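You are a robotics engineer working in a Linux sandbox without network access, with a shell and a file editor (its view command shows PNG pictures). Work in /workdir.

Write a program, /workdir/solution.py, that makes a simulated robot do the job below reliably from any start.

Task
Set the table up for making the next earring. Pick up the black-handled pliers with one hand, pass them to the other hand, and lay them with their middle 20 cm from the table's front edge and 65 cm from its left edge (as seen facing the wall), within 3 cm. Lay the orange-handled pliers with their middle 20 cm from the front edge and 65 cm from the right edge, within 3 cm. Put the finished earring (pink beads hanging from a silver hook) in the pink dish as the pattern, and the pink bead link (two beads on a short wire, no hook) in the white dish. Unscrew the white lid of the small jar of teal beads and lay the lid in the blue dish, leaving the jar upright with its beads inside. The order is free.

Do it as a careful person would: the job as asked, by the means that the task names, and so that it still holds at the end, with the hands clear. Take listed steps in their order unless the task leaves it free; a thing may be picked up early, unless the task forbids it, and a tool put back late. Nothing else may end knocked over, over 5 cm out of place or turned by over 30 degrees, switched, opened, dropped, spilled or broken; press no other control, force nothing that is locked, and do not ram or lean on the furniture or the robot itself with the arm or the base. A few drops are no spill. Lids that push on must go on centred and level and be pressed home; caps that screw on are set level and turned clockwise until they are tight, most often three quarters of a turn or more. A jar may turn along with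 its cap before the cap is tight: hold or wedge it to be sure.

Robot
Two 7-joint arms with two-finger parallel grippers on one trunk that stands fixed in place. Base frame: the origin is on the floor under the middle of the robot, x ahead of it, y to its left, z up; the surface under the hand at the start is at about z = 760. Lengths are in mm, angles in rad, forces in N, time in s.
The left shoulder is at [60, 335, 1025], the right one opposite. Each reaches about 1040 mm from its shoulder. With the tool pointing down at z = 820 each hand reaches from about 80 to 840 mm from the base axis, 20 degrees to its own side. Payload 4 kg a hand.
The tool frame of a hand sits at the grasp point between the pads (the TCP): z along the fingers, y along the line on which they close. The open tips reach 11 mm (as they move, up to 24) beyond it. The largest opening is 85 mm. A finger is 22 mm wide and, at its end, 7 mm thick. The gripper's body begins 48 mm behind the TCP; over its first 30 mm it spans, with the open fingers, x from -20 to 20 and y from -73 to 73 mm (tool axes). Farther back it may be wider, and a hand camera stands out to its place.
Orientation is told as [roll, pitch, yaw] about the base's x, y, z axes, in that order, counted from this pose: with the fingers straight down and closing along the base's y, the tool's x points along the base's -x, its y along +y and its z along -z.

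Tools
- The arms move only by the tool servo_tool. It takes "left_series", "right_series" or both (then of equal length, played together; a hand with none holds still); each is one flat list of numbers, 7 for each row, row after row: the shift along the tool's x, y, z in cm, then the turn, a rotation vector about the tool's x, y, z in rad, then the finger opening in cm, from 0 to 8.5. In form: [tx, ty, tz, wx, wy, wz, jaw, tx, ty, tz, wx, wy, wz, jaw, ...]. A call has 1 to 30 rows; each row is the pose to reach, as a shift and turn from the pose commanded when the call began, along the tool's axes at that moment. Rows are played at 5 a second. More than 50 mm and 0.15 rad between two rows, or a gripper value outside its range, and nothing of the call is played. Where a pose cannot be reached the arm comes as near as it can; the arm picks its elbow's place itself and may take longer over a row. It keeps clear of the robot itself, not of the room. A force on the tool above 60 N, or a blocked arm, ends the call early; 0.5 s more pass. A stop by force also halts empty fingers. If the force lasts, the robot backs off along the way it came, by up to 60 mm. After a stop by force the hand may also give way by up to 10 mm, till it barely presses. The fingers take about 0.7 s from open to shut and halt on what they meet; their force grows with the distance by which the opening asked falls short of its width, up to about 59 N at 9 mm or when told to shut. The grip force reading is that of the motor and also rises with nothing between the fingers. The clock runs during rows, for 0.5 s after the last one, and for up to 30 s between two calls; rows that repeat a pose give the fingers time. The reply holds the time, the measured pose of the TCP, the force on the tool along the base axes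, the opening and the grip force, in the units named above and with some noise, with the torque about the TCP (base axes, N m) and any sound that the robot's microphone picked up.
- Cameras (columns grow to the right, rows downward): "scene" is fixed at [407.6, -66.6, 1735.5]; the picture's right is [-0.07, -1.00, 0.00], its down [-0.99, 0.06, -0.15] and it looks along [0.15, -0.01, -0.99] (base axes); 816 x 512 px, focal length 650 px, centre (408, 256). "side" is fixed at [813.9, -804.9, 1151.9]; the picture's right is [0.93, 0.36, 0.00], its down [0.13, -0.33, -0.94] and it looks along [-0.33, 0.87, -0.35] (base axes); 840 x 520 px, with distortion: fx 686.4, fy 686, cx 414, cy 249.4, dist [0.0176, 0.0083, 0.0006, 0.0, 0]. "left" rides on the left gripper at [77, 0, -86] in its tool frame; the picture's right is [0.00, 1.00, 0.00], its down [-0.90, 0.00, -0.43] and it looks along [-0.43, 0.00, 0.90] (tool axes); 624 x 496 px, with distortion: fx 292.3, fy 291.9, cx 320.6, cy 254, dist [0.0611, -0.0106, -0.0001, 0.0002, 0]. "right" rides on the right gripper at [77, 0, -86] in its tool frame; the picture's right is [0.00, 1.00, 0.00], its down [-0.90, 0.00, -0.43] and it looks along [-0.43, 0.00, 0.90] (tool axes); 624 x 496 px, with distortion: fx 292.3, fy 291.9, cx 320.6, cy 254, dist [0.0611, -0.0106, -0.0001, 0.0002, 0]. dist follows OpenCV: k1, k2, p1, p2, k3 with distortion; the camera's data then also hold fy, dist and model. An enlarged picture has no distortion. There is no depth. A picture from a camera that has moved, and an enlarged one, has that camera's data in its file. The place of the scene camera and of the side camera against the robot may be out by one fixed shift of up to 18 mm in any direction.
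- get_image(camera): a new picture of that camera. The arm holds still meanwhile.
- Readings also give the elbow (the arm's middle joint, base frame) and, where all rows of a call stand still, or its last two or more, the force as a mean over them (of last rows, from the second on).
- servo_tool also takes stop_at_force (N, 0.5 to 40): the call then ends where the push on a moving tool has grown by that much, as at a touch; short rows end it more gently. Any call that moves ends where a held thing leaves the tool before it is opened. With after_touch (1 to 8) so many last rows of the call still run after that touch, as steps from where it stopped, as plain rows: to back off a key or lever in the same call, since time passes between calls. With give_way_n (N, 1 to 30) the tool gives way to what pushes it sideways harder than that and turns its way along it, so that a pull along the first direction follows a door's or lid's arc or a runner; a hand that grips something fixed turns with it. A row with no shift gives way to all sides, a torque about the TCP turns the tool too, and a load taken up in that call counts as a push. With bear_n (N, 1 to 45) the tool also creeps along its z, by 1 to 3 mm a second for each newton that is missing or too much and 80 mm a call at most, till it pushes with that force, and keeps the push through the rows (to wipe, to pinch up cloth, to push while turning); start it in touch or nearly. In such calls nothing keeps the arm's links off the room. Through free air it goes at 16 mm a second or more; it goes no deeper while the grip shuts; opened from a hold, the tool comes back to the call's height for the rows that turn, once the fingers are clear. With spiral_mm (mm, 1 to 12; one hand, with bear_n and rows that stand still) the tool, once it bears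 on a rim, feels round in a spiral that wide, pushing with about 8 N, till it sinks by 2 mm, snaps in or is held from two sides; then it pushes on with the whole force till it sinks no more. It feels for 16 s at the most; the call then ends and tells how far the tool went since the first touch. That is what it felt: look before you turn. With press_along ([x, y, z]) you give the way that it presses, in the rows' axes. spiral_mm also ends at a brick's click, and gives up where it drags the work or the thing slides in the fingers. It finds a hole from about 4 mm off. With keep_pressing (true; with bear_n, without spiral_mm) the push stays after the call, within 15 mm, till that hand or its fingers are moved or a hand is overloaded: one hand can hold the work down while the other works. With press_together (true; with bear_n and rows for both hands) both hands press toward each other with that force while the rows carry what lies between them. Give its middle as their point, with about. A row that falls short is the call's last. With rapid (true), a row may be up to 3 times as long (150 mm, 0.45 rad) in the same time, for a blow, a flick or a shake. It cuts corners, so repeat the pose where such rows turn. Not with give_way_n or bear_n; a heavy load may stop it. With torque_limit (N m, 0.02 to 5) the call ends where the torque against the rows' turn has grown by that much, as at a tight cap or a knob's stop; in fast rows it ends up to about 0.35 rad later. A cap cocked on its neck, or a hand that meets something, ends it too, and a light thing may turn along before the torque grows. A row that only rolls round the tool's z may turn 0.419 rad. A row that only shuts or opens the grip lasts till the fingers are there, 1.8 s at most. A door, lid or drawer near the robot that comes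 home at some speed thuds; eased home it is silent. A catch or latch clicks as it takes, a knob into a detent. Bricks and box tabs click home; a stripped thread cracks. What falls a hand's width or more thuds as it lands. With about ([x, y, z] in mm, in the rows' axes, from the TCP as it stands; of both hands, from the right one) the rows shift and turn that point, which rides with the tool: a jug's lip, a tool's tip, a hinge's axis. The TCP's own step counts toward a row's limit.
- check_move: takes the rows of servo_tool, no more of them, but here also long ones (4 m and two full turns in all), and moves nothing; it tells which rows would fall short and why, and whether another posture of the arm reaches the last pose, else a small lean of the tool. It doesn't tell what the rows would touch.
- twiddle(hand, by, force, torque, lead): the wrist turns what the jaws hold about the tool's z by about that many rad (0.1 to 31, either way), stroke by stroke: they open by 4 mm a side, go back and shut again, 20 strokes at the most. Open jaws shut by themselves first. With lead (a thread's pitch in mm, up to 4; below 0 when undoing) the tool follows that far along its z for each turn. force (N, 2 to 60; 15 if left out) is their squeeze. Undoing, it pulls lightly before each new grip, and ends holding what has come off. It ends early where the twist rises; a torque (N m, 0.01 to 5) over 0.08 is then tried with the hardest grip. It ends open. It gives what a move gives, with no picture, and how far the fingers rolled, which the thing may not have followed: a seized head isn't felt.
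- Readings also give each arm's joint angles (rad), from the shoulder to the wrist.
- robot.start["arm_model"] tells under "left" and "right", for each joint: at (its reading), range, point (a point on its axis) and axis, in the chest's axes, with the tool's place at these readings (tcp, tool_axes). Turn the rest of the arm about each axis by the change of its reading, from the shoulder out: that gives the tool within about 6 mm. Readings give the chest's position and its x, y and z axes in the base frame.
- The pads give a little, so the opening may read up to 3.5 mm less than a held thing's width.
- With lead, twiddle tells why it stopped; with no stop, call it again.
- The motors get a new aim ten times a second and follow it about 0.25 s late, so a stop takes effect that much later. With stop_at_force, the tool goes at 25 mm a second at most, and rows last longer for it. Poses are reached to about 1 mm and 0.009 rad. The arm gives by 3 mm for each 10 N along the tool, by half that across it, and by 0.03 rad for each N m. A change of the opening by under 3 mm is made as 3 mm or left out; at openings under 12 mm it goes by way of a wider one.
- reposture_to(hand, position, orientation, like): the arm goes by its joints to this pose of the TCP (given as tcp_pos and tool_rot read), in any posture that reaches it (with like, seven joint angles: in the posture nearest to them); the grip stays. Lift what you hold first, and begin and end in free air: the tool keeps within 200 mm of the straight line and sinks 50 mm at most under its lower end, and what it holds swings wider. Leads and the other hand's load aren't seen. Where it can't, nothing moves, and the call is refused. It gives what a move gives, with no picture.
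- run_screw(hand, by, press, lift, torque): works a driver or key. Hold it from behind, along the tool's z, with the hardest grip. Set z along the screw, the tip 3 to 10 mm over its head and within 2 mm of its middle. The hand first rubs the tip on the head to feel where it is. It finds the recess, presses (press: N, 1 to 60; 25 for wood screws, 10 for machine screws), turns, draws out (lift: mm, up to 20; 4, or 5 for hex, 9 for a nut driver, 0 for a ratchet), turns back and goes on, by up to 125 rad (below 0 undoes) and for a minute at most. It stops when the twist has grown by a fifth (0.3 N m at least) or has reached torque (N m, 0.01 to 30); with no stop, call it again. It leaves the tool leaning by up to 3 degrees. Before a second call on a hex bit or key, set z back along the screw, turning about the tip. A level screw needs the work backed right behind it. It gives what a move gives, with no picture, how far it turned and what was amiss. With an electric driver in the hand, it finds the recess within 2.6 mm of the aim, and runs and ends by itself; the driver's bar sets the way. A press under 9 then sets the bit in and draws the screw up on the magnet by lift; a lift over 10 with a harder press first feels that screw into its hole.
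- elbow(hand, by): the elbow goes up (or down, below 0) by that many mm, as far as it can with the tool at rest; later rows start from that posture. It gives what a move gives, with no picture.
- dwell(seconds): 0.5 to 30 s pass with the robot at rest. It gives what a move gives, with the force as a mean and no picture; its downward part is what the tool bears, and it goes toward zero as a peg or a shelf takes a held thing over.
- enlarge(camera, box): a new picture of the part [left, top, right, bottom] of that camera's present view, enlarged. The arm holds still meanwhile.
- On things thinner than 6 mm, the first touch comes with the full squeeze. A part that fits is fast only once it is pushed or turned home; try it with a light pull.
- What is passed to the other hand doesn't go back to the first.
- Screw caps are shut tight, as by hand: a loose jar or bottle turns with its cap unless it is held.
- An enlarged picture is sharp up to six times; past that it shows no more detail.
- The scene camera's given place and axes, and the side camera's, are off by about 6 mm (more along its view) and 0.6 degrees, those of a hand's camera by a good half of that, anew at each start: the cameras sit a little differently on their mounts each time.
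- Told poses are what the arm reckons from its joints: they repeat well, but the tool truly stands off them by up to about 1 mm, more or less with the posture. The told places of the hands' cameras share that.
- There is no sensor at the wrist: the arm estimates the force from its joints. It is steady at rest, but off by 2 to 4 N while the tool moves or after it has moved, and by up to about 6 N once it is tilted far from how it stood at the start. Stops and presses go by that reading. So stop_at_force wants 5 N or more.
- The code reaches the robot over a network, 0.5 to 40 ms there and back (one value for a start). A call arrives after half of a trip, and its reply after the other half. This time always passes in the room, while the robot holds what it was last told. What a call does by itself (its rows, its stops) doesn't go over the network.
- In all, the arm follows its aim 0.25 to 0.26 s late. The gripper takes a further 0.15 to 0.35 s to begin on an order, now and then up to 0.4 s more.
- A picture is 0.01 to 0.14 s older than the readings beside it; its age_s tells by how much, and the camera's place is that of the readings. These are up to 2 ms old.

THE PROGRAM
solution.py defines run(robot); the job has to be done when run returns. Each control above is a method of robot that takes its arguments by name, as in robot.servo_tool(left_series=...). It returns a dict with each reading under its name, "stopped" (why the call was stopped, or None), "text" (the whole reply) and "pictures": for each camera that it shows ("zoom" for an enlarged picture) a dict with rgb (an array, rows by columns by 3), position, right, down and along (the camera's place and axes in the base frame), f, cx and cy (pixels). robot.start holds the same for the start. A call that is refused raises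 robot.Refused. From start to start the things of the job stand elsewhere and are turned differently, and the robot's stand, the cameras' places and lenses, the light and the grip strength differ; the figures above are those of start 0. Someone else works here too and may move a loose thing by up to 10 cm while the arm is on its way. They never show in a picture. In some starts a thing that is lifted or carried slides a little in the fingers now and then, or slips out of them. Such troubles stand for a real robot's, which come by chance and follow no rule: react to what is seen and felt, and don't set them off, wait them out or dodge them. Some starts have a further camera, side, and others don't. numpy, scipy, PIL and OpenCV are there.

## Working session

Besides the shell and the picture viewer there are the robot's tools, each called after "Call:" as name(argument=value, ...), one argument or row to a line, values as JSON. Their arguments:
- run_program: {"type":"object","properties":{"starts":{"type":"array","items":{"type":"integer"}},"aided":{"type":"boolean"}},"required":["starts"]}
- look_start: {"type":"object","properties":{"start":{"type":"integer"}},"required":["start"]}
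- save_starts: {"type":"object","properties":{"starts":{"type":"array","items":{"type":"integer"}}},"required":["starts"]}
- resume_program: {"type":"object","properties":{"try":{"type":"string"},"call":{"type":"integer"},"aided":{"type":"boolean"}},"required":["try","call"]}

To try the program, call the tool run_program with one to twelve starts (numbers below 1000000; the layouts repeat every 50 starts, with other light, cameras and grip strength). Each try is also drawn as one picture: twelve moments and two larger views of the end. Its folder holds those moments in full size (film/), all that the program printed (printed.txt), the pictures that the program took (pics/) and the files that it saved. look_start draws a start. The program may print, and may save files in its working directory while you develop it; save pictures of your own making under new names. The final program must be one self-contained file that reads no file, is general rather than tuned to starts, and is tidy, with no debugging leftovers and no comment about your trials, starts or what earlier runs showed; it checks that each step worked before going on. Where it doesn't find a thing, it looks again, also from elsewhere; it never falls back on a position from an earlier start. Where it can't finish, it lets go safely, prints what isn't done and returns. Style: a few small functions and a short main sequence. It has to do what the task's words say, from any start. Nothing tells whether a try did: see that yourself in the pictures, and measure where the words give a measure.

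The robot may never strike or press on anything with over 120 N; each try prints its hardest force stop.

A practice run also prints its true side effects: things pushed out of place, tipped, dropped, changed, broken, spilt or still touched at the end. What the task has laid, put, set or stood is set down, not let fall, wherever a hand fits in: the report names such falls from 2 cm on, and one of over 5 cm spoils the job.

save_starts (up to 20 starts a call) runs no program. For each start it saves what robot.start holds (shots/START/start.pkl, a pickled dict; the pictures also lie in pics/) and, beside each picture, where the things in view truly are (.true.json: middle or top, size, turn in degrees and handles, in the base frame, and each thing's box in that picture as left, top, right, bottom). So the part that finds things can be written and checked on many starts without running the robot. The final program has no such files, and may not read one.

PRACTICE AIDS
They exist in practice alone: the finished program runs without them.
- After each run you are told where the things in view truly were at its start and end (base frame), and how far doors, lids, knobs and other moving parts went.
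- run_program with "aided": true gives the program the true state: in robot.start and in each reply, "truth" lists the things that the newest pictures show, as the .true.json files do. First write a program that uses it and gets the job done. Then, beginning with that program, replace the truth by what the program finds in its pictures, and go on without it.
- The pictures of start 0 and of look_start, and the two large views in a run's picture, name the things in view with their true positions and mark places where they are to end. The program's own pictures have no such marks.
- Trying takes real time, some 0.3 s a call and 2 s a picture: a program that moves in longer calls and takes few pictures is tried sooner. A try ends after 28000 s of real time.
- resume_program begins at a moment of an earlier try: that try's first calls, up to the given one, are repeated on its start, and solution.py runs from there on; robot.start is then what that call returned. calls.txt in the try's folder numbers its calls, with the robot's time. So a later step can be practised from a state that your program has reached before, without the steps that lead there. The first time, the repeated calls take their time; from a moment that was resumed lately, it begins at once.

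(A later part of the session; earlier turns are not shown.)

```bash
cd /workdir/dev; cat p5_handle.py; cat lg.sh brief.sh; ls /workdir /workdir/tries 2>/dev/null | tail -30
```

```text
# ---------------------------------------------------------------- taking and putting

# A way to hold a thing: the pads' lowest corner in the thing's own frame, the hand's heading against the
# thing's yaw, its tilt, the width between the pads, and the opening with which the hand comes and goes.
Hold = namedtuple("Hold", "corner turn tilt width opening")
# A hand with such a hold, with the thing at `xy`, turned by `yaw` and `lift` over the table.
Plan = namedtuple("Plan", "cost arm hold xy yaw lift")
YAWS = np.linspace(-np.pi, np.pi, 24, endpoint=False)


def hand_pose(hold, xy, yaw, lift):
    axes = attitude(yaw + hold.turn, hold.tilt)
    corner = above(placed(hold.corner[:2], xy, yaw), lift + hold.corner[2])
    return corner - axes @ [-11, 0, tip_reach(hold.width)], axes


def bead_holds(name):
    """Beads are taken by the one away from the hook, just ahead of the pads' corner; the squarer, the surer."""
    tilts = np.arange(0.15, 1.0, 0.1)
    leans = list(zip(tilts, np.interp(tilts, [0.15, 0.35, 0.55, 0.95], [3.2, 2.5, 1.5, 0.8])))
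    for end, skew in itertools.product((0, np.pi), (0, 0.25, -0.25, 0.5, -0.5)):
        upright = 9.0 if name == "link" else 3.2 if end else 18.8
        for tilt, ahead in leans + [(0.0, upright)]:
            hold = Hold((*([-3, 0] - ahead * unit(end + skew)), 0), end + skew, tilt, 5.7, 14 + 10 * abs(skew))
            yield 0.5 * tilt + 3 * tilt ** 2 + 20 * abs(skew) ** 3, hold


def handle_hold(name, side, index, toward_nose, tilt, depth=0.0):
    """Pliers are taken by one handle."""
    handle = PLIERS[name].handle * [1, side] - [0, side * (name == "orange pliers")]
    turn = bearing(handle[index - 1] - handle[index + 1]) + np.pi * (not toward_nose)
    return Hold((*(handle[index] - (0.75 - tilt) * 15 * unit(turn)), -depth), turn, tilt, 10.0, 26.0)


def pliers_holds(name):
    for side, index, toward_nose, tilt in itertools.product((1, -1), (8, 10), (True, False), (0.3, 0.55, 0.75)):
        yield 0.4 * tilt, handle_hold(name, side, index, toward_nose, tilt)


def outline(name):
    """Points that cover a thing, in its own plane."""
    if name in PLIERS:
        half = along([(PLIERS[name].nose, 5), (0, 0), *PLIERS[name].handle], 40)
        lines = np.concatenate([half, half * [1, -1]])
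    else:
        lines = np.concatenate([unit(YAWS).T * radius for radius in (6, 17)])
    return np.concatenate([lines + 5 * unit(angle) for angle in YAWS[::4]])


def carried_solids(arm):
    if arm.load is None:
        return []
    name, hold = arm.load
    position, axes = hand_pose(hold, np.zeros(2), 0.0, 0.0)
    cube = np.array(list(itertools.product((-5, 5), (-5, 5), (-3, 14))))
    points = above(outline(name), 0)[:, None] + cube
    return list(arm.position + (points - position) @ axes @ arm.axes.T)


def approach(plan):
    """The poses to look from, to hover at and to work at."""
    position, axes = hand_pose(*plan[2:])
    point = above(placed(plan.hold.corner[:2], plan.xy, plan.yaw), plan.lift)
    sight = sight_pose(point, attitude(plan.yaw + plan.hold.turn, min(plan.hold.tilt, 0.75)))
    return plan.arm.ducked(*sight), plan.arm.ducked(position + CARRY * UP, axes), (position, axes)


def choose(bench, plans, inertia):
    """The cheapest plan within reach, counting what the hand would come near and how far it has to turn."""
    crowding = bench.ground.crowding(plans[0].xy, bench.places)
    points = {opening: box_points(hand_boxes(opening), 7).reshape(-1, 3) for opening in {p.hold.opening for p in plans}}

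    def cost(plan):
        position, axes = hand_pose(*plan[2:])
        heading = plan.yaw + plan.hold.turn
        awkward = 0.08 * wrap(heading - plan.arm.outward(position)) ** 2
        sight = approach(plan)[0]
        shift = min(np.linalg.norm(sight[0] - plan.arm.position) / 2000, 0.2)
        shift += inertia * (not alike(sight, plan.arm.pose))
        blocked = 2 * sum(alike((position, axes), pose) for pose in bench.blocked)
        return plan.cost + awkward + shift + blocked + crowding(position + points[plan.hold.opening] @ axes.T)

    for plan in sorted((p._replace(cost=cost(p)) for p in plans), key=lambda p: p.cost):
        position, axes = hand_pose(*plan[2:])
        clear = np.allclose(plan.arm.ducked(position + 20 * UP, axes)[0][:2], position[:2])
        if clear and all(plan.arm.posture(*pose)[1] > 0.12 for pose in approach(plan)):
            log('plan %.2f' % plan.cost, plan.arm.name, np.round(plan.hold.corner, 1), np.round(plan.hold[1:], 2), np.round(plan.xy, 1), round(np.degrees(plan.yaw)))  #DEV
            return plan
    raise Trouble("no way to reach it")


def line_up(bench, plans, watched):
    """Plans, looks again from the planned approach, and plans anew, till the plan stands; then hovers."""
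    for attempt in range(5):
        plan = choose(bench, plans(), inertia=0.6 * attempt)
        sight, hover, work = approach(plan)
        if attempt and alike(sight, plan.arm.pose):
            plan.arm.jaw = plan.arm.jaw if plan.arm.load else plan.hold.opening
            plan.arm.travel(*hover, then=[work])
            return plan
        bench.bring(plan.arm, sight, then=[hover, work])
        if watched is None:
            bench.glance(plan.arm, plan.xy)
        elif not bench.spot(plan.arm, watched, bench.places[watched].xy):
            bench.find(watched, [plan.arm] if plan.arm.load else None)
    raise Trouble("things keep moving")


def close_on(arm, width):
    opening = arm.jaw
    arm.grip(max(width - 9, 2.5))
    if not arm.holds(width):
        arm.grip(opening)
        raise Trouble("the fingers closed on nothing")


def pick(bench, name, holds, arm_costs):
    """Takes the thing from the table; gives the arm that has it."""
    def plans():
        seen = bench.places[name]
        return [Plan(cost + extra, arm, hold, seen.xy, seen.yaw, 0.0)
                for cost, hold in holds for arm, extra in arm_costs.items()]

    plan = line_up(bench, plans, name)
    arm, hold = plan.arm, plan.hold
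    growth = tip_reach(hold.width) - tip_reach(hold.opening)
    height = arm.lower(hand_pose(*plan[2:])[0] - growth * UP)
    if height > 2:
        bench.blocked.append(hand_pose(*plan[2:]))
    if height > 14:
        raise Trouble("something is in the way")
    arm.rise(growth + 0.3)
    close_on(arm, hold.width)
    arm.load = (name, hold)
    bench.ground.erase(placed(outline(name), plan.xy, plan.yaw))
    arm.rise(CARRY)
    return arm


def release(bench, plan):
    arm, (name, _) = plan.arm, plan.arm.load
    arm.load = None
    arm.grip(plan.hold.opening)
    bench.places[name] = Seen(plan.xy, plan.yaw, 1.0)
    arm.rise(CARRY)


def set_down(bench, plan):
    """Lowers the load till it touches and lets go; a push would squeeze beads out, so they stop just short."""
    name, position = plan.arm.load[0], hand_pose(*plan[2:])[0]
    dangling = 16 * (name in BEADS)
    if plan.arm.lower(position, 6 + dangling, 3.4 if name in BEADS else -6) > 12 + dangling:
        raise Trouble("something is in the way")
    plan.arm.rise(0.6)
    release(bench, plan)


def miss(name, xy, yaw, goal):
    """How far the thing's middle is from the goal, at the most."""
    middles = PLIERS[name].middles if name in PLIERS else [(0, 0)]
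    return np.linalg.norm(placed(middles, xy, yaw) - goal, axis=1).max()


def layings(bench, name, goal, slack):
    """Poses (cost, xy, yaw) that bring the thing's middle to within `slack` of the goal."""
    crowding = bench.ground.crowding(goal, bench.places)
    middle, points = PLIERS[name].middles.mean(0) if name in PLIERS else np.zeros(2), outline(name)
    for yaw, *offset in itertools.product(YAWS, *[np.linspace(-slack, slack, 11)] * 2):
        xy = goal + placed(offset - middle, 0, yaw)
        share = miss(name, xy, yaw, goal) / slack
        if share <= 1:
            yield 0.7 * share ** 3 + 2 * crowding(above(placed(points, xy, yaw), 0)), xy, yaw


def lay(bench, arm, goal, slack, dearest=6.5):
    """Lays the arm's load on free table at the goal."""
    name, hold = arm.load
    hold, lift = hold._replace(opening=hold.width + 9), max(-hold.corner[2], 0)
    plan = line_up(bench, lambda: [Plan(cost, arm, hold, xy, yaw, lift)
                                   for cost, xy, yaw in layings(bench, name, goal, slack)], None)
    if plan.cost > dearest:
        raise Trouble("there is no room to lay it like this")
    set_down(bench, plan)


def set_aside(bench, arm):
    """Lays the arm's load where both hands can reach it."""
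    lay(bench, arm, bench.table_point(260, 760, 1), 90)


def over_dish(bench, arm, dish, lift, middle=(0, 0)):
    """Brings the arm's load over the middle of a dish."""
    _, hold = arm.load
    holds = [hold._replace(tilt=tilt) for tilt in {hold.tilt, 0.15, 0.35, 0.55, 0.75}]
    return line_up(bench, lambda: [
        Plan(2 * abs(h.tilt - hold.tilt), arm, h, bench.places[dish].xy - placed(middle, 0, yaw), yaw, lift)
        for h in holds for yaw in YAWS], dish)
#!/bin/bash
# lg.sh RUNDIR-glob section-regex [lines]
f=$(ls -d /workdir/runs/$1/log.txt | head -1)
awk -v pat="$2" '/^=====/{on=($0~pat)} on||pat=="" {print}' $f | sed -E 's/\[ +/[/g; s/ +\]/]/g; s/ +/ /g; s/\. / /g; s/\.\]/]/g; s/stopped in row ([0-9]+) \([a-z ]+\): the force on the tool changed by as much as was asked.*got/TOUCH \1/' | cut -c1-${W:-190}
#!/bin/bash
# brief.sh RUN section : plans, grips, touches and troubles only
/workdir/dev/lg.sh $1 "$2" | grep -E "^(=====|plan|TROUBLE|repost|lid|spot|in |pliers|room)|TOUCH|stopped|jaw [0-9.]+ ([1-9][0-9]|[5-9])" | sed -E 's/ T \[[^]]*\]//; s/stopped in row/row/; s/; the commanded.*//' | awk '{k=$0; if($0~/jaw/){split($0,a,"jaw "); k=int(a[2]) $2} if(k!=p||$0~/TOUCH|row/)print; p=k}' | cut -c1-${C:-130}
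/workdir:
dev
pics
runs
shots
solution.py
start0
view
```

```bash
cd /workdir/dev; grep -n "reposture" -B22 -A12 last_good.py | head -120
```

```text
221-        if "fall short" in text: log('check', self.name, text)  #DEV
222-        return "fall short" not in text
223-
224-    def routes(self, position, axes):
225-        """Straight ways to a pose, turning either way round, and then ways by the middle of the arm's range."""
226-        hub = (np.array([520.0, 50.0 + 220 * self.side, 960.0]), attitude(0.0, 0.44))
227-        for winding in (0, 1):
228-            yield self.line(position, axes, 40.0, winding)
229-        for first, second in itertools.product((0, 1), (0, 1)):
230-            yield self.line(*hub, 40.0, first) + self.line(position, axes, 40.0, second, start=hub)
231-
232-    def travel(self, position, axes, then=()):
233-        """Goes through free air to a pose from which the poses `then` can follow."""
234-        sequel = [(p, a, self.jaw) for p, a in then]
235-        for poses in self.routes(position, axes):
236-            if self.in_reach(poses[::-1][::len(poses) // 20 + 1][::-1] + sequel):
237-                self.play(poses + poses[-1:])
238-                return
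239-        joints, _ = self.posture(position, axes)
240-        self.barred.append((position, axes))
241-        if joints is None:
242-            raise Trouble("a pose is out of reach")
243:        log('reposture', self.name, np.round(joints, 2))  #DEV
244-        self.move(above(self.position, max(self.position[2] - TABLE, 200)))
245-        rpy = Rotation.from_matrix(axes * [-1, 1, -1]).as_euler("xyz")
246-        lifted = above(position, max(position[2] - TABLE, 200))
247:        self.readings.update(self.robot.reposture_to(hand=self.name, position=lifted.tolist(),
248-                                                     orientation=rpy.tolist(), like=joints.tolist()))
249-        self.move(position, axes)
250-        if not alike(self.pose, (position, axes)) or sequel and not self.in_reach(sequel):
251-            raise Trouble("a pose is out of reach")
252-        self.barred.pop()
253-
254-    def lower(self, position):
255-        """Goes down till it touches; gives how far above `position` that was."""
256-        if self.position[2] > position[2] + 45:
257-            self.play(self.line(position + 40 * UP, self.axes, 30.0))
258-        quick = self.line(position + 6 * UP, self.axes, 4.5)
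259-        slow = [(position + height * UP, self.axes, self.jaw) for height in np.arange(4.7, -6, -1.3)]
```

```bash
cd /workdir/dev; W=230 ./lg.sh 020_start120 "unscrew" | head -90; ls /workdir/runs/020_start120 | head -20; grep -l reposture /workdir/runs/*/log.txt
```

```text
===== unscrew the lid and lay it in the blue dish
 230.6 left [452.2 36.3 869.9] [0.3 -0.1 -0.1] [-37 20 -0] F [0.6 -2.3 0.2] T [0.32 0.24 0.08] jaw 85.1 0.0 [-1.81 -0.92 2.01] 
pic 39
glance left [517 -13] [('blue dish', [515.5, -11.7], 0.58)]
spot blue dish [([515.5, -11.7], 0, 0.58)]
 234.6 left [429.1 570.3 1040.7] [-0.9 0.3 0.7] [69 25 -0] F [1.8 -3.5 -1.5] T [0.44 0.21 0.12] jaw 85.1 0.1 [-2.23 -1.21 1.63] 
check right right hand would fall short: row 9, 10, 11 (row 9: joint 6, 7 at its end (1 is at the shoulder); short by 8.0 mm and 0.105 rad; another posture of the arm reaches the last pose)
 239.6 right [474.5 -328.1 900.9] [0.3 0 -0.2] [129 40 0] F [0.1 -0.3 2.9] T [-0.25 -0.52 -0.18] jaw 84.7 0.0 [-3.06 -1.5 -0.93] 
 241.3 right [483.3 -295.7 870.7] [-0.7 0 0.7] [92 43 -0] F [1.8 -0.3 4.9] T [-0.62 -0.13 -0.06] jaw 84.7 0.0 [-3.07 -0.91 -1.41] 
pic 40
glance right [478 -152] [('white dish', [397.6, -146.4], 0.66), ('pink dish', [556.0, -226.3], 0.56), ('blue dish', [518.7, -16.2], 0.45)]
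spot jar [([480.6, -141.0], 0, 0.55)]
plan 0.47 right [-5.5 0 2] [0 0.95 46 66] [480.6 -141] 120
 243.5 right [555.4 -269.9 869.2] [0.1 0.5 -0.8] [120 43 -0] F [-0.2 -1.2 3.8] T [-0.26 -0.56 -0.22] jaw 84.7 0.1 [-2.72 -1.51 -1.36] 
pic 41
glance right [481 -141] [('white dish', [398.1, -146.3], 0.63), ('pink dish', [557.0, -225.1], 0.61), ('blue dish', [519.2, -16.2], 0.59)]
spot jar [([480.6, -141.1], 0, 0.54)]
plan 0.43 right [-5.5 0 2] [0 0.95 46 66] [480.6 -141.1] 120
 245.7 right [488.9 -155.9 868.9] [-0 -0.4 0.4] [120 54 1] F [0.6 1.1 2.8] T [-0.42 -0.47 -0.11] jaw 65.5 0.0 [-2.77 -1.28 -1.53] 
 250.2 right [488.9 -155.1 782.7] [-0 0.4 -0.8] [119 54 1] F [-1 -1.4 5.2] T [-0.42 -0.74 -0.34] jaw 65.5 0.0 [-2.7 -1.2 -1.45] 
 252.6 right [489 -155.1 782.8] [0.1 0 0.1] [119 54 1] F [-0.9 -1.5 5.3] T [-0.43 -0.74 -0.35] jaw 46.0 66.4 [-2.7 -1.2 -1.45] 
check left left hand would fall short: row 19 (row 19: joint 7 at its end (1 is at the shoulder); short by 6.0 mm and 0.017 rad; another posture of the arm reaches the last pose)
check left left hand would fall short: row 19, 20 (row 19: joint 5, 7 at its end (1 is at the shoulder); short by 1.0 mm and 0.07 rad; another posture of the arm reaches the last pose)
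detour 1
 253.4 left [429 569.8 1041] [0 0 0] [69 26 -0] F [0.2 -2.7 0.3] T [0.2 -0.01 0] jaw 85.1 0.0 [-2.23 -1.21 1.63] 
 258.6 left [644.7 73.2 1124.9] [2.5 1.1 0.9] [6 62 -33] F [0.2 1.1 2.2] T [0.18 0.2 -0.28] jaw 85.1 0.1 [-1.01 -0.48 1.2] 
 262.2 left [421.3 -40.7 919.6] [-1 -0.6 0.6] [-60 34 0] F [-1.3 -1.5 -0.2] T [0.33 -0.31 0.21] jaw 85.1 0.2 [-1.75 -0.47 2.22] 
pic 42
lid [(array([-2.4, 1.4]), np.float32(0.5738948))]
 266.5 left [478.1 -132 870.2] [0 2.5 -1] [-87 35 0] F [-2.1 -2.8 -2] T [0.27 -0.15 0.27] jaw 57.2 0.1 [-1.45 -1.37 3.06] 
 267.2 left [478.2 -131.8 870.3] [0.1 2.7 34.1] [-87 35 0] F [-2 -2.9 -2] T [0.28 -0.14 0.26] jaw 57.2 0.1 [-1.45 -1.37 3.06] 
TROUBLE the hand fell short
 272.2 left [429.9 570 1040.3] [-0.1 0 0.3] [69 25 -0] F [1.4 -1.6 -1.9] T [0.27 0.06 0.17] jaw 85.1 0.0 [-1.9 -1.69 1.35] 
 273.7 right [489 -155 782.8] [0 0 0] [119 54 1] F [-1.2 -1.2 4.4] T [-0.33 -0.68 -0.35] jaw 60.4 0.1 [-2.7 -1.2 -1.45] 
 275.0 right [489.2 -155.7 871.1] [0.2 -0.7 1.1] [120 54 1] F [0.1 1.1 3.4] T [-0.43 -0.53 -0.21] jaw 60.4 0.2 [-2.77 -1.28 -1.53] 
 280.0 right [434.7 -443.6 1025] [-0.2 0.2 -0.9] [-83 27 0] F [-0.7 0.3 -2.9] T [-0.28 0.09 0.02] jaw 85.1 0.0 [-2.19 -1.54 0.94] 
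 281.1 right [429.4 -470.5 1039.1] [-0.6 -0.5 -0.9] [-69 25 -1] F [-0.1 0.7 -3.4] T [-0.33 0.13 -0.04] jaw 85.1 0.0 [-2.15 -1.48 1.24] 
 284.6 right [454.1 -61.6 871] [1.7 0.9 1] [35 20 -0] F [2.4 -1.7 1.9] T [0.03 0.46 0.13] jaw 85.1 0.0 [-1.7 -1.12 1.93] 
pic 43
glance right [519 -16] [('blue dish', [516.4, -13.8], 0.6)]
spot blue dish [([516.4, -13.8], 0, 0.6)]
check right right hand would fall short: row 6, 7, 8, 9 (row 6: joint 7 at its end (1 is at the shoulder); short by 11.0 mm and 0.052 rad; another posture of the arm reaches the last pose)
 290.0 right [473.1 -182.2 870.3] [0.1 -0.9 -0.2] [-127 33 0] F [-1 -0.1 -2.5] T [0.01 -0.03 0.04] jaw 85.1 0.2 [-2.41 -1.75 -0.06] 
 294.5 right [489.5 -284.5 870] [0.1 0.1 0] [93 43 0] F [1.2 0 3.5] T [-0.49 -0.02 -0.09] jaw 85.1 0.1 [-2.73 -0.98 -1.73] 
pic 44
glance right [481 -141] [('white dish', [396.9, -146.6], 0.68), ('pink dish', [554.8, -225.5], 0.56), ('blue dish', [517.6, -16.0], 0.54)]
spot jar [([479.6, -140.5], 0, 0.51)]
plan 0.97 left [-5.5 0 2] [0 0.95 46 66] [479.6 -140.5] 30
check right right hand would fall short: row 7, 8, 9, 10, 11 (row 7: joint 5, 7 at its end (1 is at the shoulder); short by 8.0 mm and 0.105 rad; another posture of the arm reaches the last pose)
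 300.1 right [440.9 -435.1 1007.8] [-0.1 0.5 -0.7] [-105 29 0] F [-0.9 -1.5 -4.1] T [-0.08 0.25 -0.05] jaw 85.1 0.0 [-2.22 -1.71 0.58] 
 301.8 right [430.1 -470.1 1040.7] [0.1 -0.1 0.7] [-69 25 0] F [0.5 -1.1 -3.2] T [-0.08 0.23 -0.05] jaw 85.1 0.1 [-2.1 -1.56 1.19] 
 306.7 left [348.5 -216.1 871.3] [-1.8 -0.9 1.3] [30 43 0] F [-0.1 -0.8 -1] T [0.05 0.02 -0.03] jaw 85.1 0.1 [-1.8 -1.81 0.84] 
pic 45
glance left [480 -140] [('white dish', [395.5, -145.4], 0.68), ('pink dish', [554.7, -223.8], 0.53), ('blue dish', [516.2, -13.7], 0.53)]
spot jar [([479.4, -139.9], 0, 0.58)]
plan 0.40 left [-5.5 0 2] [0 0.95 46 66] [479.4 -139.9] 30
 308.9 left [465.8 -147.2 868.9] [0.8 1.1 0.4] [30 54 -0] F [-0.2 0 -1.1] T [0.03 -0.11 0.06] jaw 66.3 0.1 [-1.68 -1.74 0.83] 
 313.4 left [465.2 -149.2 782.6] [0.2 -0.9 -0.9] [30 54 -0] F [1.1 -0.5 -0.1] T [-0.09 0.07 0.12] jaw 66.3 0.1 [-1.62 -1.68 0.74] 
 315.1 left [465.2 -149.2 782.7] [0 0 0.1] [30 54 -0] F [1.1 -0.5 -0.1] T [-0.08 0.06 0.13] jaw 46.0 65.4 [-1.63 -1.68 0.74] 
check right right hand would fall short: row 10, 11, 12 (row 10: joint 5, 6 at its end (1 is at the shoulder); short by 28.0 mm and 0.087 rad; another posture of the arm reaches the last pose)
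check right right hand would fall short: row 10, 11, 12, 13, 14, 15, 16, 17, 18, 19, 20, 21, 22, 23 (row 10: joint 6, 7 at its end (1 is at the shoulder); short by 17.0 mm and 0.192 rad; another posture of the arm reaches the last
detour 1
 315.9 right [430.1 -470.3 1040.5] [0 -0.1 0] [-69 25 0] F [0 -1.4 -2.7] T [-0.02 0.16 0] jaw 85.1 0.0 [-2.1 -1.56 1.19] 
check right right hand would fall short: row 10, 11, 12 (row 10: joint 5, 6 at its end (1 is at the shoulder); short by 28.0 mm and 0.087 rad; another posture of the arm reaches the last pose)
check right right hand would fall short: row 10, 11, 12 (row 10: joint 5, 6 at its end (1 is at the shoulder); short by 28.0 mm and 0.087 rad; another posture of the arm reaches the last pose)
check right right hand would fall short: row 10, 11, 12, 13, 14, 15, 16, 17, 18, 19, 20, 21, 22, 23 (row 10: joint 6, 7 at its end (1 is at the shoulder); short by 17.0 mm and 0.192 rad; another posture of the arm reaches the last
detour 2
 316.7 right [430.1 -470.3 1040.5] [0 0 0] [-69 25 0] F [0 -1.4 -2.7] T [-0.02 0.16 -0.01] jaw 85.1 0.0 [-2.1 -1.56 1.19] 
 321.8 right [643 -23.9 1146.3] [-0.5 0.5 -0.1] [-27 29 60] F [2.5 -2.4 5] T [-0.79 0.63 0.24] jaw 85.1 0.1 [-1.62 -0.54 1.45] 
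 324.7 right [519.8 -170.3 990.3] [-0.2 -0.3 0.3] [-0 11 0] F [0.7 0.4 -0.1] T [-0.11 0.19 -0.02] jaw 85.1 0.0 [-2.12 -1.43 1.95] 
check right right hand would fall short: row 10, 11, 12 (row 10: joint 6 at its end (1 is at the shoulder); short by 11.0 mm and 0.209 rad; another posture of the arm reaches the last pose)
check right right hand would fall short: row 10, 11, 12 (row 10: joint 6 at its end (1 is at the shoulder); short by 11.0 mm and 0.209 rad; another posture of the arm reaches the last pose)
check right right hand would fall short: row 6, 7, 8, 9, 10, 11, 12, 13, 14, 15, 16, 17, 18, 19 (row 6: joint 6, 7 at its end (1 is at the shoulder); short by 5.0 mm and 0.122 rad; another posture of the arm reaches the last pose)
TROUBLE a pose is out of reach
 327.5 right [428.4 -470.1 1040] [-1.6 -0.1 0] [-69 25 0] F [1.1 -0.4 -1.5] T [-0.15 0.31 -0.11] jaw 85.1 0.1 [-2.21 -1.39 1.31] 
 329.2 left [465.2 -149.2 782.7] [0.1 0.1 0] [30 54 -0] F [0.4 -0.4 0.5] T [-0.02 0.07 -0.09] jaw 60.4 0.1 [-1.63 -1.68 0.74] 
 330.6 left [464.7 -148.9 870.2] [-0.5 0.3 0.2] [30 54 -0] F [2.3 0 0.5] T [-0.19 0.23 0.02] jaw 60.4 0.0 [-1.67 -1.74 0.83] 
 335.1 left [431.7 570 1041.3] [1.7 0 1.3] [69 25 0] F [2.9 -2.7 -0.1] T [0.19 0.3 0.12] jaw 85.1 0.1 [-2.38 -1.09 1.77] 
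 338.6 right [450.8 -61 869.5] [1 -0.5 -0.5] [35 20 -0] F [1.2 -2 1.2] T [0.02 0.26 -0.01] jaw 85.1 0.2 [-1.73 -1.05 1.95] 
pic 46
glance right [516 -14] [('blue dish', [517.3, -13.4], 0.59)]
spot blue dish [([517.3, -13.4], 0, 0.59)]
check right right hand would fall short: row 6, 7, 8, 9 (row 6: joint 7 at its end (1 is at the shoulder); short by 11.0 mm and 0.052 rad; another posture of the arm reaches the last pose)
 344.2 right [470.7 -180.7 870.2] [-0.4 -0.3 0.4] [-127 32 -0] F [-2.9 -0.7 -4.8] T [-0.19 -0.16 0.11] jaw 85.1 0.0 [-2.46 -1.71 -0.03] 
 348.7 right [488.6 -283.3 870.4] [-0.1 0.2 0.4] [94 43 -0] F [0.5 2 3.4] T [-0.69 -0.14 -0.15] jaw 85.1 0.0 [-2.71 -0.98 -1.74] 
pic 47
glance right [479 -140] [('white dish', [397.3, -146.0], 0.68), ('blue dish', [517.4, -16.8], 0.55), ('pink dish', [554.6, -225.8], 0.54)]
spot jar [([480.1, -142.2], 0, 0.51)]
plan 0.97 left [-5.5 0 2] [0 0.95 46 66] [480.1 -142.2] 30
check right right hand would fall short: row 7, 8, 9, 10, 11 (row 7: joint 5, 7 at its end (1 is at the shoulder); short by 9.0 mm and 0.105 rad; another posture of the arm reaches the last pose)
calls.txt
film
film.png
log.txt
p001.pkl
p002.pkl
p003.pkl
p004.pkl
p005.pkl
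p006.pkl
p007.pkl
p008.pkl
p009.pkl
p010.pkl
p011.pkl
p012.pkl
p013.pkl
p014.pkl
p015.pkl
p016.pkl
/workdir/runs/006_start16/log.txt
/workdir/runs/008_start5/log.txt
/workdir/runs/009_start2/log.txt
/workdir/runs/010_start2/log.txt
/workdir/runs/011_start0/log.txt
/workdir/runs/011_start19/log.txt
/workdir/runs/011_start5/log.txt
/workdir/runs/011_start7/log.txt
```

```bash
cd /workdir/runs; for f in $(grep -l reposture */log.txt); do echo == $f; grep -n -B3 -A4 reposture $f | sed -E 's/\[ +/[/g; s/ +\]/]/g; s/ +/ /g' | cut -c1-260 | head -30; done | head -150
```

```text
== 006_start16/log.txt
1-check left left hand would fall short: row 8, 9, 10, 11, 12, 13, 14, 15, 16 (row 8: joint 6, 7 at its end (1 is at the shoulder); short by 20.0 mm and 0.122 rad; another posture of the arm reaches the last pose)
2-check left left hand would fall short: row 13, 14, 15, 16, 17 (row 13: joint 6, 7 at its end (1 is at the shoulder); short by 8.0 mm and 2.269 rad; another posture of the arm reaches the last pose)
3:reposture left [-1.28 0.25 -1.16 1.85 0.7 1.06 -1.35]
4-left [430 570 1040] [0. 0.6 0.1] None [-1.206 0.267 -1.051 1.813 0.7 1.052 -1.318] [89.9 432. 1432.2] 12.0
5-left [460. 807. 909.] [1.1 -0.4 0.9] None [-1.091 0.782 -0.689 1.433 1.016 1.028 -1.497] [188.9 593.9 1326.1] 14.2
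6-left [430 570 1040] [-0.2 -0.3 -0.7] None [-1.19 0.253 -1.028 1.824 0.695 1.035 -1.312] [89. 425.9 1434.] 17.6
7-check right right hand would fall short: row 9, 10, 11, 12, 13, 14, 15, 16 (row 9: joint 6, 7 at its end (1 is at the shoulder); short by 11.0 mm and 0.07 rad; another posture of the arm reaches the last pose)
8-check right right hand would fall short: row 13, 14, 15, 16, 17 (row 13: joint 6, 7 at its end (1 is at the shoulder); short by 7.0 mm and 1.937 rad; another posture of the arm reaches the last pose)
9:reposture right [-1.14 0.23 -1.32 1.9 0.71 1.18 -1.64]
10-right [430 -470 1040] [-0.1 0. -0.5] None [-1.058 0.239 -1.192 1.871 0.712 1.162 -1.595] [97.9 -415.9 1435.] 30.2
11-right [460. -507. 909.] [0.2 -0.1 0.5] None [-0.663 0.571 -0.799 1.883 0.97 1.126 -2.201] [232.1 -473.2 1381.2] 31.8
12-right [430 -470 1040] [-0.2 0.4 -0.3] None [-1.04 0.225 -1.166 1.876 0.705 1.148 -1.602] [97.3 -411.1 1436.] 34.5
13-left [846. 172. 885.] [1.1 0.8 0.5] None [-0.115 1.196 -1.058 0.857 1.185 1.011 -0.48] [446. 382.9 1183.9] 39.1
== 008_start5/log.txt
92-plan 1.06 left [-1.4 0.9 0.] [3.64 0.55 5.7 19.] [496.5 89.5] 156
93-check left left hand would fall short: row 4, 5, 6 (row 4: joint 1 at its end (1 is at the shoulder); short by 4.0 mm and 0.035 rad; another posture of the arm reaches the last pose)
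94-check left left hand would fall short: row 9, 10, 11, 12, 13, 14, 15, 16, 17 (row 9: joint 1 at its end (1 is at the shoulder); short by 4.0 mm and 0.262 rad; another posture of the arm reaches the last pose)
95:reposture left [0.53 0.48 -0.64 2.23 1.34 0.81 -2.3]
96- 82.8 left [432.1 134.6 960.6] [-0.1 0.3 0.6] [-28. 20. -0.] F [-0.9 -1.4 -0.4] T [0.52 -0.36 0.05] jaw 85.1 0.0 
97- 91.8 left [388.1 77.9 870.] [-1. -1. 0.] [5. 31. -0.] F [-0.9 -0.5 0.5] T [0.24 -0.3 0.02] jaw 85.1 0.0 
98-pic 29
99-glance left [497. 89.] []
--
271- 265.6 left [429.6 570.3 1039.9] [-0.4 0.3 -0.1] [69. 25. 0.] F [-0.4 0.1 -1.1] T [0.14 0.08 -0.21] jaw 85.1 0.1 
272-check left left hand would fall short: row 7, 8, 9, 10, 11, 12, 13 (row 7: joint 4 at its end (1 is at the shoulder); short by 38.0 mm and 0.087 rad; no clear posture reaches the last pose from here; it does with the tool turned by [0.017, -0.209, -0.157] 
273-check left left hand would fall short: row 11, 12, 13, 14, 15 (row 11: joint 4, 7 at its end (1 is at the shoulder); short by 18.0 mm and 0.209 rad; no clear posture reaches the last pose from here; it does with the tool turned by [0.017, -0.209, -0.157] r
274:reposture left [1.63 0.83 -0.41 2.33 -2.35 -1.33 -0.21]
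275- 266.5 left [429.6 570.3 1039.8] [0. 0. -0.1] [69. 25. 0.] F [-0.4 0.1 -0.9] T [0.14 0.04 -0.2] jaw 85.1 0.0 
276-TROUBLE it found no way there; nothing moved
277-check left left hand would fall short: row 7, 8, 9, 10, 11, 12, 13 (row 7: joint 4 at its end (1 is at the shoulder); short by 38.0 mm and 0.07 rad; no clear posture reaches the last pose from here; it does with the tool turned by [0.017, -0.209, -0.157] r
278-check left left hand would fall short: row 11, 12, 13, 14, 15 (row 11: joint 4 at its end (1 is at the shoulder); short by 18.0 mm and 0.227 rad; no clear posture reaches the last pose from here; it does with the tool turned by [0.017, -0.209, -0.157] rad 
279:reposture left [1.63 0.83 -0.41 2.33 -2.35 -1.33 -0.21]
280- 267.5 left [429.6 570.3 1039.8] [0. 0. 0.] [69. 25. 0.] F [-0.4 0.1 -0.9] T [0.14 0.06 -0.21] jaw 85.1 0.0 
281-TROUBLE it found no way there; nothing moved
282-===== unscrew the lid and lay it in the blue dish
283- 271.4 left [291.3 47.7 871.6] [0.8 -0.8 1.6] [-10. 20. -0.] F [-1.3 0.6 -1.3] T [0.13 -0.27 -0.1] jaw 85.1 0.1 
--
335- 353.5 right [429.7 -470.3 1040.] [-0.3 -0.3 0.] [-69. 25. 0.] F [-0.3 0.1 -2.4] T [-0.21 -0.11 -0.02] jaw 85.1 0.1 
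336-check left left hand would fall short: row 7, 8, 9, 10, 11, 12, 13, 14 (row 7: joint 5, 6 at its end (1 is at the shoulder); short by 33.0 mm and 0.175 rad; another posture of the arm reaches the last pose)
337-check left left hand would fall short: row 3, 4, 5, 6, 7, 8, 9, 10, 11, 12, 13, 14, 15 (row 3: joint 5, 7 at its end (1 is at the shoulder); short by 5.0 mm and 0.035 rad; another posture of the arm reaches the last pose)
338:reposture left [-0.21 1.27 -0.74 0.94 -0.28 1.45 1.97]
339- 354.4 left [430.7 570. 1040.2] [0. 0. 0.] [69. 25. -0.] F [-0.6 2.1 0.3] T [0.05 -0.09 -0.07] jaw 85.1 0.1 
340- 367.9 left [581. 66.5 869.9] [-0.6 -0.4 -0.1] [-119. 60. -1.] F [-0.6 -0.3 -2.2] T [-0.2 -0.17 0.05] jaw 85.1 0.0 
341-pic 70
== 009_start2/log.txt
546-check left left hand would fall short: row 17, 18 (row 17: joint 5, 6 at its end (1 is at the shoulder); short by 19.0 mm and 5.201 rad; another posture of the arm reaches the last pose)
547-check left left hand would fall short: row 2, 3, 4, 5, 6, 7, 8, 9, 10, 16 (row 2: joint 6, 7 at its end (1 is at the shoulder); short by 24.0 mm and 0.384 rad; another posture of the arm reaches the last pose)
548-check left left hand would fall short: row 2, 3, 4, 5, 6, 17 (row 2: joint 6, 7 at its end (1 is at the shoulder); short by 40.0 mm and 0.628 rad; another posture of the arm reaches the last pose)
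549:reposture left [0.99 0.71 -0.46 1.88 -2.22 -1.33 0.38]
550- 632.2 left [431.1 569.9 1041.] [0. 0. -0.1] [69. 25. 0.] F [1.6 0.4 2.6] T [-0.15 0.06 0.36] jaw 85.1 0.1 
551- 650.6 left [326.4 60.6 869.3] [-0.7 0.1 -0.7] [43. 43. -0.] F [1.7 1. 1.8] T [-0.26 0.19 0.36] jaw 85.1 0.1 
552-pic 109
553-glance left [432. 160.] [('blue dish', [524.6, 78.2], 0.53)]
== 010_start2/log.txt
44-check left left hand would fall short: row 12, 13, 14, 15, 16, 17, 18, 19, 20, 21 (row 12: joint 6, 7 at its end (1 is at the shoulder); short by 14.0 mm and 0.157 rad; another posture of the arm reaches the last pose)
45-check left left hand would fall short: row 9, 10, 11, 12, 13, 14, 15, 16, 17, 18, 19, 20 (row 9: joint 6, 7 at its end (1 is at the shoulder); short by 25.0 mm and 0.384 rad; another posture of the arm reaches the last pose)
46-check left left hand would fall short: row 6, 7, 8, 9, 10, 11, 14, 15, 16, 17, 18, 19, 20 (row 6: joint 6, 7 at its end (1 is at the shoulder); short by 33.0 mm and 0.506 rad; another posture of the arm reaches the last pose)
47:reposture left [1.45 0.83 -0.41 2.03 -1.56 -1.33 0.36]
48- 51.6 left [428.8 570. 1041.5] [0. 0. 0.] [69. 25. 0.] F [1.9 0.8 1.6] T [-0.13 0.16 0.32] jaw 85.1 0.1 
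49-TROUBLE it found no way there; nothing moved
50- 55.2 left [455.1 115.5 870.6] [0.1 -0.5 0.6] [-29. 20. 0.] F [1.6 1.1 1.2] T [-0.14 0.19 -0.1] jaw 85.1 0.0 
51-pic 12
== 011_start0/log.txt
299-check left left hand would fall short: row 3, 4, 5 (row 3: joint 5, 7 at its end (1 is at the shoulder); short by 99.0 mm and 0.332 rad; another posture of the arm reaches the last pose)
300-check left left hand would fall short: row 7 (row 7: joint 5, 6 at its end (1 is at the shoulder); short by 13.0 mm and 0.209 rad; another posture of the arm reaches the last pose)
301-check left left hand would fall short: row 4 (row 4: joint 5, 6 at its end (1 is at the shoulder); short by 13.0 mm and 0.192 rad; another posture of the arm reaches the last pose)
302:reposture left [0.81 0.76 -0.43 1.53 0.88 1.32 -2.38]
303- 359.6 left [568.1 -59.7 960.3] [-0.2 0.9 0.3] [-61. 34. 0.] F [-0.9 -0.5 1.] T [-0.06 -0.07 -0.15] jaw 44.0 42.2 
304-TROUBLE it found no way there; nothing moved
305-plan 0.09 left [-2 0 3] [0. 0.6 45. 57.] [610.5 39.5] -15
306-check left left hand would fall short: row 4, 5, 6, 7, 8, 9 (row 4: joint 5, 7 at its end (1 is at the shoulder); short by 23.0 mm and 0.122 rad; another posture of the arm reaches the last pose)
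--
309-check left left hand would fall short: row 2, 3, 4, 5, 6, 7, 8, 9, 10 (row 2: joint 5, 7 at its end (1 is at the shoulder); short by 23.0 mm and 0.087 rad; another posture of the arm reaches the last pose)
310-check left left hand would fall short: row 6, 7, 8, 9, 10 (row 6: joint 5, 6 at its end (1 is at the shoulder); short by 17.0 mm and 0.262 rad; another posture of the arm reaches the last pose)
311-check left left hand would fall short: row 4, 5, 6, 7, 18, 19, 20 (row 4: joint 5, 6 at its end (1 is at the shoulder); short by 25.0 mm and 0.401 rad; another posture of the arm reaches the last pose)
312:reposture left [0.26 0.54 -0.59 2.16 1.71 0.53 -2.]
313- 361.3 left [568. -59.8 960.] [-0.1 -0.1 -0.3] [-61. 34. 0.] F [-0.9 -0.5 1.] T [-0.05 -0.07 -0.15] jaw 44.0 42.5 
314-TROUBLE it found no way there; nothing moved
315-plan 0.10 left [-2 0 3] [0. 0.6 45. 57.] [610.5 39.5] -30
316-check left left hand would fall short: row 5, 6, 7 (row 5: joint 5, 7 at its end (1 is at the shoulder); short by 28.0 mm and 0.087 rad; another posture of the arm reaches the last pose)
--
319-check left left hand would fall short: row 2, 3, 4, 5, 6, 7, 8, 9, 10 (row 2: joint 5, 7 at its end (1 is at the shoulder); short by 60.0 mm and 0.209 rad; another posture of the arm reaches the last pose)
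320-check left left hand would fall short: row 6, 7, 8, 9, 10, 11 (row 6: joint 5, 6 at its end (1 is at the shoulder); short by 9.0 mm and 0.14 rad; another posture of the arm reaches the last pose)
321-check left left hand would fall short: row 4, 5, 6, 7, 18, 19, 20 (row 4: joint 5, 6 at its end (1 is at the shoulder); short by 9.0 mm and 0.14 rad; another posture of the arm reaches the last pose)
322:reposture left [0.01 0.52 -0.6 2.2 2.01 0.28 -1.89]
323- 362.8 left [568. -59.8 960.] [0. 0. 0.] [-61. 34. 0.] F [-0.9 -0.6 1.] T [-0.05 -0.06 -0.16] jaw 44.0 41.9 
324-TROUBLE it found no way there; nothing moved
325-plan 0.10 left [-2 0 3] [0. 0.6 45. 57.] [610.5 39.5] 0
326-check left left hand would fall short: row 3, 4, 5, 6, 7, 8, 9, 10, 11 (row 3: joint 5, 7 at its end (1 is at the shoulder); short by 4.0 mm and 0.035 rad; another posture of the arm reaches the last pose)
--
329-check left left hand would fall short: row 5, 6, 7, 8, 9, 10, 11, 12, 13, 14, 15, 16, 17, 18 (row 5: joint 5, 7 at its end (1 is at the shoulder); short by 23.0 mm and 0.087 rad; another posture of the arm reaches the last pose)
330-check left left hand would fall short: row 6, 7, 8, 9, 10 (row 6: joint 5, 6 at its end (1 is at the shoulder); short by 25.0 mm and 0.401 rad; another posture of the arm reaches the last pose)
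331-check left left hand would fall short: row 6, 7, 8, 9, 10 (row 6: joint 5, 6 at its end (1 is at the shoulder); short by 25.0 mm and 0.401 rad; another posture of the arm reaches the last pose)
== 011_start19/log.txt
348-check left left hand would fall short: row 7, 8, 9, 10, 11, 12, 13, 14, 15, 16, 17, 18, 19 (row 7: joint 1, 6 at its end (1 is at the shoulder); short by 3.0 mm and 0.035 rad; another posture of the arm reaches the last pose)
349-check left left hand would fall short: row 7, 8, 9, 10, 11, 12, 13, 14, 15, 16, 17, 18, 19, 20, 21, 22, 23 (row 7: joint 3, 7 at its end (1 is at the shoulder); short by 19.0 mm and 0.297 rad; another posture of the arm reaches the last pose)
350-check left left hand would fall short: row 5, 6, 7, 8, 9, 10, 11, 13, 14, 15, 16, 17, 18, 19, 20, 21, 22 (row 5: joint 3, 7 at its end (1 is at the shoulder); short by 19.0 mm and 0.297 rad; another posture of the arm reaches the last pose)
351:reposture left [0.11 0.72 -0.45 1.49 -0.39 0.91 1.62]
352- 419.0 left [429.5 569.9 1039.9] [0. 0. 0.] [69. 25. -0.] F [0.2 1.8 -0.4] T [-0.29 0.15 -0.13] jaw 85.0 0.1 
353- 429.1 left [503. -24.2 918.9] [-0.5 0.2 -0.1] [-105. 34. -0.] F [-0.4 -1. -1.4] T [-0.03 0.13 -0.06] jaw 85.0 0.0 
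354-pic 58
355-lid [(array([3. , 0.1]), np.float32(0.59631455))]
== 011_start5/log.txt
220-check left left hand would fall short: row 21 (row 21: joint 5, 7 at its end (1 is at the shoulder); short by 3.0 mm and 0.14 rad; another posture of the arm reaches the last pose)
221-check left left hand would fall short: row 13, 14, 15, 21 (row 13: joint 5, 7 at its end (1 is at the shoulder); short by 7.0 mm and 0.105 rad; another posture of the arm reaches the last pose)
222-check left left hand would fall short: row 10, 11, 12, 13, 24 (row 10: joint 5, 7 at its end (1 is at the shoulder); short by 7.0 mm and 0.105 rad; another posture of the arm reaches the last pose)
223:reposture left [0.07 0.51 -0.61 1.95 -0.37 0.33 1.08]
224- 236.6 left [432.4 570.6 1037.1] [0. 0. 0.] [69. 25. 0.] F [0.7 -0.3 0.2] T [0.23 0.01 -0.02] jaw 84.8 0.0 
225- 244.6 left [448. -26.4 919.4] [-0.5 -0.2 0.4] [-75. 34. -0.] F [-0.4 -1.5 -1.2] T [0.18 -0.28 -0.09] jaw 84.8 0.0 
226-pic 42
227-lid [(array([2.9, -1.6]), np.float32(0.52680653))]
== 011_start7/log.txt
303-check right right hand would fall short: row 7, 8, 9, 10, 11, 12, 13, 15, 16, 17, 18 (row 7: joint 1 at its end (1 is at the shoulder); short by 22.0 mm and 0.367 rad; another posture of the arm reaches the last pose)
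304-check right right hand would fall short: row 5, 6, 7, 8, 9, 10, 11, 12, 13, 14, 15, 16 (row 5: joint 1, 6 at its end (1 is at the shoulder); short by 5.0 mm and 0.192 rad; another posture of the arm reaches the last pose)
305-check right right hand would fall short: row 3, 4, 5, 6, 7, 8, 9, 10, 11, 12, 13, 14, 15, 16, 17, 18, 19, 20, 21 (row 3: joint 1, 6 at its end (1 is at the shoulder); short by 3.0 mm and 0.07 rad; another posture of the arm reaches the last pose)
306:reposture right [0.82 0.57 -0.55 1.99 1.42 0.67 -1.9]
307- 346.2 right [521.5 -212.7 960.5] [0. -0.5 0.5] [133. 34. 0.] F [1.1 0.2 0.5] T [-0.12 -0.09 0.04] jaw 44.5 49.0 
308- 361.5 right [349.4 121.9 885.] [-0.4 0.1 0.] [30. 34. -0.] F [-2. 0.8 -0.1] T [-0.15 -0.2 -0.02] jaw 44.5 48.2 
309-pic 53
310-glance right [453. 181.] [('blue dish', [451.0, 181.2], 0.64)]
```

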